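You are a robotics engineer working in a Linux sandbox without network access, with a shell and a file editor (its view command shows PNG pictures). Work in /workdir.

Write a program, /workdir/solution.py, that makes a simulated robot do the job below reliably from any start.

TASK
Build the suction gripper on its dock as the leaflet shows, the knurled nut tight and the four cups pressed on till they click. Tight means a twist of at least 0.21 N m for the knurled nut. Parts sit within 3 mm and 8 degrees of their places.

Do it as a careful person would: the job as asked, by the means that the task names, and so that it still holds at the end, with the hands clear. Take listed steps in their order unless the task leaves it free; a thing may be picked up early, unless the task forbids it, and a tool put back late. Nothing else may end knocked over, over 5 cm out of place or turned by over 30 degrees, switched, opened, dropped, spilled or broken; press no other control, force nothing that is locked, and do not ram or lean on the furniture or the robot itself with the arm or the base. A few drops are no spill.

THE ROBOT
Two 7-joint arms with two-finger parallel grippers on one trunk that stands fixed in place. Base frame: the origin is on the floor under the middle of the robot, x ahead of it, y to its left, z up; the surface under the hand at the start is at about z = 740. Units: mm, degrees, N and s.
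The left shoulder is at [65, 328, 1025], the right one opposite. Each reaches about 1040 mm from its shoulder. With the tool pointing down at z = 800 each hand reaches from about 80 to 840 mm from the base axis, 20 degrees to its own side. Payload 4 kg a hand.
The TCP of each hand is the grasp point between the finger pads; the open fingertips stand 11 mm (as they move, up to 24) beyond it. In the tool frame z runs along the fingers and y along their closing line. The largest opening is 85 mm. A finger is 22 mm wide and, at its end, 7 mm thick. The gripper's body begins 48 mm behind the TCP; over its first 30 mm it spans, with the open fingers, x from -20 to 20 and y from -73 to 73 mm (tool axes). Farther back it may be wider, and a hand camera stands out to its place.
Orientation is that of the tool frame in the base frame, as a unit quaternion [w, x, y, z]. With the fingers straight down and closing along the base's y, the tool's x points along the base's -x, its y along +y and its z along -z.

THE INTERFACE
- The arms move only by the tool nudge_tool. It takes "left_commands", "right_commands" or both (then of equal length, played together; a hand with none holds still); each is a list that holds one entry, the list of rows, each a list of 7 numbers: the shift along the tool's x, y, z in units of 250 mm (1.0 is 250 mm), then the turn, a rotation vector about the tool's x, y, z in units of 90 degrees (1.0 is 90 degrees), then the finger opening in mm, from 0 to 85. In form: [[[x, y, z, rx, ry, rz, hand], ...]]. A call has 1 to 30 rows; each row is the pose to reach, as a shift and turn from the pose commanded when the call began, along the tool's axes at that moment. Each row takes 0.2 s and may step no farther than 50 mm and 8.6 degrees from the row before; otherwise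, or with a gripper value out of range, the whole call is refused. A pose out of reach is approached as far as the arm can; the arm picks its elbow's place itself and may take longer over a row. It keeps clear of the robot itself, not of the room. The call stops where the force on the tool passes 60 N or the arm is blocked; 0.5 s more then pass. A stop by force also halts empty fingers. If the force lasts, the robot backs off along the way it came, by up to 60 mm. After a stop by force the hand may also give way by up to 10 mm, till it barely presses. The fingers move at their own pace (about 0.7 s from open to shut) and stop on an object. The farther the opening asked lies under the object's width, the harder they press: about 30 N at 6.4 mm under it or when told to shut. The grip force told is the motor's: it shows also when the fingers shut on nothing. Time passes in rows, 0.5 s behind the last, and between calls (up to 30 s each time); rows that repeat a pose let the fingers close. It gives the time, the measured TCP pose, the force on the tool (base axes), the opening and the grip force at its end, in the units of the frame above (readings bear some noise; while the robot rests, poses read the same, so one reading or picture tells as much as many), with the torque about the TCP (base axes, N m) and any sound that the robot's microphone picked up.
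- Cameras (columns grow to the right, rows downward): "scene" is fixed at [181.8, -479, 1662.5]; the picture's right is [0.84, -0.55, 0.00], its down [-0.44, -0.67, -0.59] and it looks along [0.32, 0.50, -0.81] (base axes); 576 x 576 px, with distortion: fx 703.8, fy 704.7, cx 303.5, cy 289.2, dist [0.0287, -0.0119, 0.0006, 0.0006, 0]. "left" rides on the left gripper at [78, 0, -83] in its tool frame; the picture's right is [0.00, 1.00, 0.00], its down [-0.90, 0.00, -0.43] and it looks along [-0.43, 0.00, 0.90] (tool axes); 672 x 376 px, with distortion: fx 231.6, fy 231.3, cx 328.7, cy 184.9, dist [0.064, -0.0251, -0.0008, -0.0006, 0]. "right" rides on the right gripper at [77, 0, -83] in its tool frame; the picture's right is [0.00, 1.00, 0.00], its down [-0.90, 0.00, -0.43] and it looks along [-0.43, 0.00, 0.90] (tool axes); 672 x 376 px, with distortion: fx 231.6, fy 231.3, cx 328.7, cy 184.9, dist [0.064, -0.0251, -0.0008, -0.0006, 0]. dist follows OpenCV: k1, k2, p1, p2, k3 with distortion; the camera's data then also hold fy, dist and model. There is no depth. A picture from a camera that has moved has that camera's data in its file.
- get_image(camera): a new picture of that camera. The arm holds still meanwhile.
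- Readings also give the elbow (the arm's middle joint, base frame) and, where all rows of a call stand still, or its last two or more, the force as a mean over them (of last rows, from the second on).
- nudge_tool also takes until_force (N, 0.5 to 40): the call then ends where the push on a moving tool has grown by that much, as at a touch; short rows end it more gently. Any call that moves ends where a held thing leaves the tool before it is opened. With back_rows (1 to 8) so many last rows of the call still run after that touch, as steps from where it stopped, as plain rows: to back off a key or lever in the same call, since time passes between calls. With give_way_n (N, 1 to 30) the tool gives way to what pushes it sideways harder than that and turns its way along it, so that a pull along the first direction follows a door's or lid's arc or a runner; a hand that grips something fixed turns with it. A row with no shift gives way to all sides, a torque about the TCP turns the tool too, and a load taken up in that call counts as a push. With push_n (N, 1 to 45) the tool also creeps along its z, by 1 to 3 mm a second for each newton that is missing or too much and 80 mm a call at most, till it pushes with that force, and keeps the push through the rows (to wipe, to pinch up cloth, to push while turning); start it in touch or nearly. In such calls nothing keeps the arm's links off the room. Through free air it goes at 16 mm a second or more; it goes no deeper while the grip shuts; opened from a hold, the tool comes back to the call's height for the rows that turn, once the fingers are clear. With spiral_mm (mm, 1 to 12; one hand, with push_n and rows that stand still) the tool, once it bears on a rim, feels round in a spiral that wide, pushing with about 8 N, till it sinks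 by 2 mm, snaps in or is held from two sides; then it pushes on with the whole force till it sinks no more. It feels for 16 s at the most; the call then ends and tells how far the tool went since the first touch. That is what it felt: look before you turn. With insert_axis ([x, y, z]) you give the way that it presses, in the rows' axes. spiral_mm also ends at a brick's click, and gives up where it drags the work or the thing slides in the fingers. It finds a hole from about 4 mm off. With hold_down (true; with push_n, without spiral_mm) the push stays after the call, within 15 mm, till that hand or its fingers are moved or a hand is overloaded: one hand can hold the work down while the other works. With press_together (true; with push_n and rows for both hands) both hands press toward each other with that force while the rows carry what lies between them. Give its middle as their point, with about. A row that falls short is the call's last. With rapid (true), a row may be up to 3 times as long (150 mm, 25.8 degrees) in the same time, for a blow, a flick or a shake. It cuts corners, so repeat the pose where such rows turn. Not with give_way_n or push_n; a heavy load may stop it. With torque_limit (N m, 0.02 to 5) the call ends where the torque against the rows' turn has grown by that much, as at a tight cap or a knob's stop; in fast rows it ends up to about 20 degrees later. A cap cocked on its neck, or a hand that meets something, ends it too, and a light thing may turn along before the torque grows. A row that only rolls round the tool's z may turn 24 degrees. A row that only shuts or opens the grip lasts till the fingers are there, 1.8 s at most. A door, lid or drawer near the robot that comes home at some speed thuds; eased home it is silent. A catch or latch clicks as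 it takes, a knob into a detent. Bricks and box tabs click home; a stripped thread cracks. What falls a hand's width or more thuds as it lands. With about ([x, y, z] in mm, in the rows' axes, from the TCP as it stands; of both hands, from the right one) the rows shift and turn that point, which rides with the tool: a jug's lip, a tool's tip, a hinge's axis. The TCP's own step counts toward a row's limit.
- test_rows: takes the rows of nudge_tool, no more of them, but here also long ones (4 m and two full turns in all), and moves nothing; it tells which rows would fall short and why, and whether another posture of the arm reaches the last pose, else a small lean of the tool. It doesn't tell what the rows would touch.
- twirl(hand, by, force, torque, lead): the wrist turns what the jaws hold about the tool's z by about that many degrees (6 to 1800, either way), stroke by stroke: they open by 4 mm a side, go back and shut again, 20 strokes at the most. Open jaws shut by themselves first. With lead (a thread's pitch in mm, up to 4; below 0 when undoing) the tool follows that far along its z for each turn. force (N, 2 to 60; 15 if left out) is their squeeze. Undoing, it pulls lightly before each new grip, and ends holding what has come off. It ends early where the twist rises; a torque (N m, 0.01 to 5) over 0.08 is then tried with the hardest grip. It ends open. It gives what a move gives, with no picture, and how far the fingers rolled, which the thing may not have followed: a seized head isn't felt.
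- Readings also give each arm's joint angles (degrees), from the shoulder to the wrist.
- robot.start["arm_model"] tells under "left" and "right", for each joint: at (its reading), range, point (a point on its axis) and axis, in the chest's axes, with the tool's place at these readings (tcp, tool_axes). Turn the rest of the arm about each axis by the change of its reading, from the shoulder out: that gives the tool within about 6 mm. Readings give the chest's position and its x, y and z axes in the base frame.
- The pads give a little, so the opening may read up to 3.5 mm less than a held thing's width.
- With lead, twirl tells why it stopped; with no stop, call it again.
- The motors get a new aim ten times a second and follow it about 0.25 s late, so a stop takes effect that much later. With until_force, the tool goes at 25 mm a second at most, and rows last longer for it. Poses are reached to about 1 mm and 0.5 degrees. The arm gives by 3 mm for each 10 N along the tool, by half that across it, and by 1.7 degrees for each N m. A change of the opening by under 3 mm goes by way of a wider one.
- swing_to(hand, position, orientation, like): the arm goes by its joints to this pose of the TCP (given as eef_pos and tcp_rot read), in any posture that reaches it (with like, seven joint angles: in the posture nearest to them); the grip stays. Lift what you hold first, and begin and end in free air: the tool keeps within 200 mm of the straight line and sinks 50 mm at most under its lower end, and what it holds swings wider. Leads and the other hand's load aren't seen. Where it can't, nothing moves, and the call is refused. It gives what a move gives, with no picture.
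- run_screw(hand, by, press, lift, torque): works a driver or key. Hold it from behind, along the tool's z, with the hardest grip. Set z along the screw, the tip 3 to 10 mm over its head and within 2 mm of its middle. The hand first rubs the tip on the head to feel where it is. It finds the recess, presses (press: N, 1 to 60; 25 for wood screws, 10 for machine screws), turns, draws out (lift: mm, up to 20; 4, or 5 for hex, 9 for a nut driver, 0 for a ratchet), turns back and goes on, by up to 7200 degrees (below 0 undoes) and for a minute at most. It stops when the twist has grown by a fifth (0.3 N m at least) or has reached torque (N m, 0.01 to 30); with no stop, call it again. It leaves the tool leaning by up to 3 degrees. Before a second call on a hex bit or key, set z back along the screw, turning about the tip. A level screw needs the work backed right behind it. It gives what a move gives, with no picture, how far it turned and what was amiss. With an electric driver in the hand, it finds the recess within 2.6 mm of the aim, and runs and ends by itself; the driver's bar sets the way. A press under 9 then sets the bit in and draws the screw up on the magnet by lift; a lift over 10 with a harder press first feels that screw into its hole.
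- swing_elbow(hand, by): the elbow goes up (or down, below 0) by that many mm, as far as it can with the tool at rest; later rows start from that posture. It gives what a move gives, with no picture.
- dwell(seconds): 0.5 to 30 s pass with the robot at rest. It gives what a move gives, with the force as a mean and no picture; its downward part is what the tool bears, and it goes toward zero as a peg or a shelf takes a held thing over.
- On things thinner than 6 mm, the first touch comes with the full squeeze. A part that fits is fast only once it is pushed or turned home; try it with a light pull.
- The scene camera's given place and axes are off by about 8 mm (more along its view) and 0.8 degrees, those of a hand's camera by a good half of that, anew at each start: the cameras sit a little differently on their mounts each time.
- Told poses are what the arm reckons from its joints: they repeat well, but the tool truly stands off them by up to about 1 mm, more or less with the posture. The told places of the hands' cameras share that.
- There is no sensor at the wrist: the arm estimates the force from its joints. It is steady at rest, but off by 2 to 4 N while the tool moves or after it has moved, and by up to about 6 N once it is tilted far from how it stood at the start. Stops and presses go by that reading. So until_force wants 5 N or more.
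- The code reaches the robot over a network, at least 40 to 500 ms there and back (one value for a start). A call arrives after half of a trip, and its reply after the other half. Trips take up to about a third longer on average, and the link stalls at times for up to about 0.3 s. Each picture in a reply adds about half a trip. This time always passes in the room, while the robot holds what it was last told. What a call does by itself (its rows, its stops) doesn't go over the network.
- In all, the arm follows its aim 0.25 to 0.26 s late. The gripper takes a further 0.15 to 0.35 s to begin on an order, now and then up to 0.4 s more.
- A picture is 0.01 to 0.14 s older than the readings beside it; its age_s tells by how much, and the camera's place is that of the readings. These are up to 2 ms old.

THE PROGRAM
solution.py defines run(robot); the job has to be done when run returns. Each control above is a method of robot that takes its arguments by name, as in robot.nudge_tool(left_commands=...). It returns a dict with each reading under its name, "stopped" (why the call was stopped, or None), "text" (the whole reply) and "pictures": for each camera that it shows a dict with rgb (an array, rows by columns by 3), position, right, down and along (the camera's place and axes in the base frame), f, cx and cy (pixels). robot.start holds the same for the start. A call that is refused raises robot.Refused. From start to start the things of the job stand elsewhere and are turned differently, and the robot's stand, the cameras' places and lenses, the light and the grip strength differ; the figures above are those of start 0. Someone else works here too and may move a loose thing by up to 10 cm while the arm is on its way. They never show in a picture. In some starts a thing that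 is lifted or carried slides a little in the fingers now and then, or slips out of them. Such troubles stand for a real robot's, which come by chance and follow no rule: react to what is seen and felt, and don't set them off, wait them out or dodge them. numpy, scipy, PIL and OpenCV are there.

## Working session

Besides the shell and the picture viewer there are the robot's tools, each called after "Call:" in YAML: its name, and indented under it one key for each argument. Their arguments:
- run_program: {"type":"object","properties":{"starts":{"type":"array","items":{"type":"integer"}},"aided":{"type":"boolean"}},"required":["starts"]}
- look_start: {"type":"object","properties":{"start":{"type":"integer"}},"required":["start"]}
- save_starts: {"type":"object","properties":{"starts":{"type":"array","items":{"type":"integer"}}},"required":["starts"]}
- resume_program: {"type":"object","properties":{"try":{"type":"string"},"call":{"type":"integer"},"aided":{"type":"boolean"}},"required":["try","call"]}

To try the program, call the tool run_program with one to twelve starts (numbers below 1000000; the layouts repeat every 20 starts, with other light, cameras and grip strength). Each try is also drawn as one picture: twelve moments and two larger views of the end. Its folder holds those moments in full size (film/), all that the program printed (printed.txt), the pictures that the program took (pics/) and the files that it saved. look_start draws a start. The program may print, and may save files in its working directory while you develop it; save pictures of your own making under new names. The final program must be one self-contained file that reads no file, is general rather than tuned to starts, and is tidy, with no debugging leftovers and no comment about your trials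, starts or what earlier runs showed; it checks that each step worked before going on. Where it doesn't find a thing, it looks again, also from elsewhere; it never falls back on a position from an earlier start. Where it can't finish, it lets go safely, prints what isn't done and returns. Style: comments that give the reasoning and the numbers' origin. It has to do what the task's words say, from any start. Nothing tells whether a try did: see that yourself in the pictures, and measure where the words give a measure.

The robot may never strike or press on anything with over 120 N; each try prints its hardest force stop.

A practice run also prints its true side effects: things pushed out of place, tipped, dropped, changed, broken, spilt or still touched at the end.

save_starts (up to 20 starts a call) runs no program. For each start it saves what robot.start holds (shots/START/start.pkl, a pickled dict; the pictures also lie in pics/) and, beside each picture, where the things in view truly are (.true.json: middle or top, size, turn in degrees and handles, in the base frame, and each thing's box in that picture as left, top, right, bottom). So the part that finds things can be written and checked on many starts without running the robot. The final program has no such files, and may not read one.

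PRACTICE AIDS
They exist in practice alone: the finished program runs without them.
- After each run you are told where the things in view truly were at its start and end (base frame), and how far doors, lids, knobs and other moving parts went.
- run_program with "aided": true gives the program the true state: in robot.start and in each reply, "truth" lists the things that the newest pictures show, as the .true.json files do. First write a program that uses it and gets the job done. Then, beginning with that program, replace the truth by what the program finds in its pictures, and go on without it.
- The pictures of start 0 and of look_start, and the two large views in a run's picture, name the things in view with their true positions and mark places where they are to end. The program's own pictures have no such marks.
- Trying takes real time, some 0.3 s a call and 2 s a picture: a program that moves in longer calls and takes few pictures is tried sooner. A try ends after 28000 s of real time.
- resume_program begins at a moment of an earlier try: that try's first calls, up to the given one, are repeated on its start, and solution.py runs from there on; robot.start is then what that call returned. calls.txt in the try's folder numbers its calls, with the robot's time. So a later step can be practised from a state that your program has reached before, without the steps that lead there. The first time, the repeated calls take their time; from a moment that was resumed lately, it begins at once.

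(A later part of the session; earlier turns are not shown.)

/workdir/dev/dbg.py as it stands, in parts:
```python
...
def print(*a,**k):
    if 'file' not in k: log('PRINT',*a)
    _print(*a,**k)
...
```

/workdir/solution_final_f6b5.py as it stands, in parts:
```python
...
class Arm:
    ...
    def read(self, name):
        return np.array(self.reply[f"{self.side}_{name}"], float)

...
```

```bash
cd /workdir; ls -R shots/319 | head -20; grep -l "parts board" shots/{302,319}/*.json shots/{302,319}/*/*.json 2>/dev/null; python3 - <<'P'
import glob,json
for s in (302,319):
    for f in glob.glob(f'shots/{s}/**/*.json',recursive=True):
        if 'true' not in f: continue
        txt=open(f).read(); i=txt.find('parts board')
        if i>=0: print(s,f,' '.join(txt[i:i+330].split()))
P
ls runs/039_start319/pics | head -8; ls runs/039_start319/film
```

```text
shots/319:
pics
start.pkl

shots/319/pics:
000_left.json
000_left.png
000_left.true.json
000_right.json
000_right.png
000_right.true.json
000_scene.json
000_scene.png
000_scene.true.json
000_left.json
000_left.png
000_right.json
000_right.png
000_scene.json
000_scene.png
006_left.json
006_left.png
00_0s.png
01_25s.png
02_78s.png
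03_114s.png
04_155s.png
05_198s.png
06_278s.png
07_347s.png
08_430s.png
09_548s.png
10_858s.png
11_1001s.png
```

```bash
cd /workdir; python3 - <<'P'
import cv2,numpy as np
rows=[]
for s in (302,319):
    import glob
    F=sorted(glob.glob(f'runs/039_start{s}/film/*.png'))
    ims=[]
    for f in [F[0],F[3],F[6],F[8],F[-1]]:
        im=cv2.imread(f); im=cv2.resize(im,(576,576))[200:540,180:520]; im=cv2.resize(im,(290,290)); cv2.putText(im,f'{s} '+f.split('/')[-1],(3,14),0,0.5,(0,255,255),1); ims.append(im)
    rows.append(np.hstack(ims))
cv2.imwrite('tmp/board.png',np.vstack(rows))
P
```

```text
(no output)
```

View /workdir/tmp/board.png

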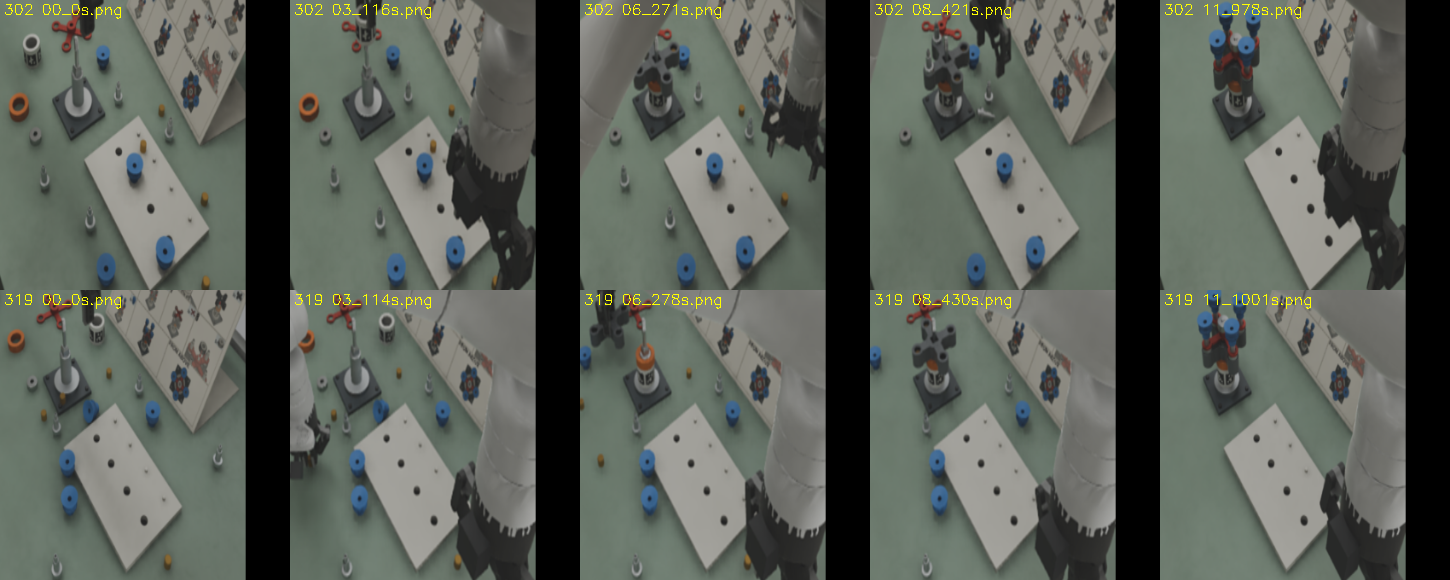

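```bash
cd /workdir; md5sum solution.py runs/039_start336/solution.py; grep -n "open(\|pickle\|truth\|imwrite\|/workdir\|TODO\|debug" solution.py; grep -n -i "#.*\(trial\|earlier run\|start [0-9]\|tested\|showed\)" solution.py; grep -n "^import\|^from\|print(" solution.py; cat runs/039_*/printed.txt | sort | uniq -c
```

```text
f6b558d45e73b94f6a9348509912211d  solution.py
f6b558d45e73b94f6a9348509912211d  runs/039_start336/solution.py
1624:        self.plainness = 0.0  # the share of its edges that showed when it was gripped
15:import contextlib
16:import copy
17:import itertools
18:from collections import Counter, namedtuple
19:from functools import cache, cached_property
21:import cv2
22:import numpy as np
23:from scipy import ndimage
24:from scipy.spatial.transform import Rotation
2123:                print(f"Trying again: {hitch}.")
2153:        print(f"Stopped: {trouble}.")
2157:    print("Not done: " + ", ".join(f"{count} x {kind}" for kind, count in left.items()) if left else
     12 The gripper is built.
      4 Trying again: the filter is not in the fingers as planned.
      1 Trying again: the filter slipped out of the fingers.
      1 Trying again: the manifold is not in the fingers as planned.
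      1 Trying again: the retainer is not in the fingers as planned.
      1 Trying again: the stem slipped out of the fingers.
```

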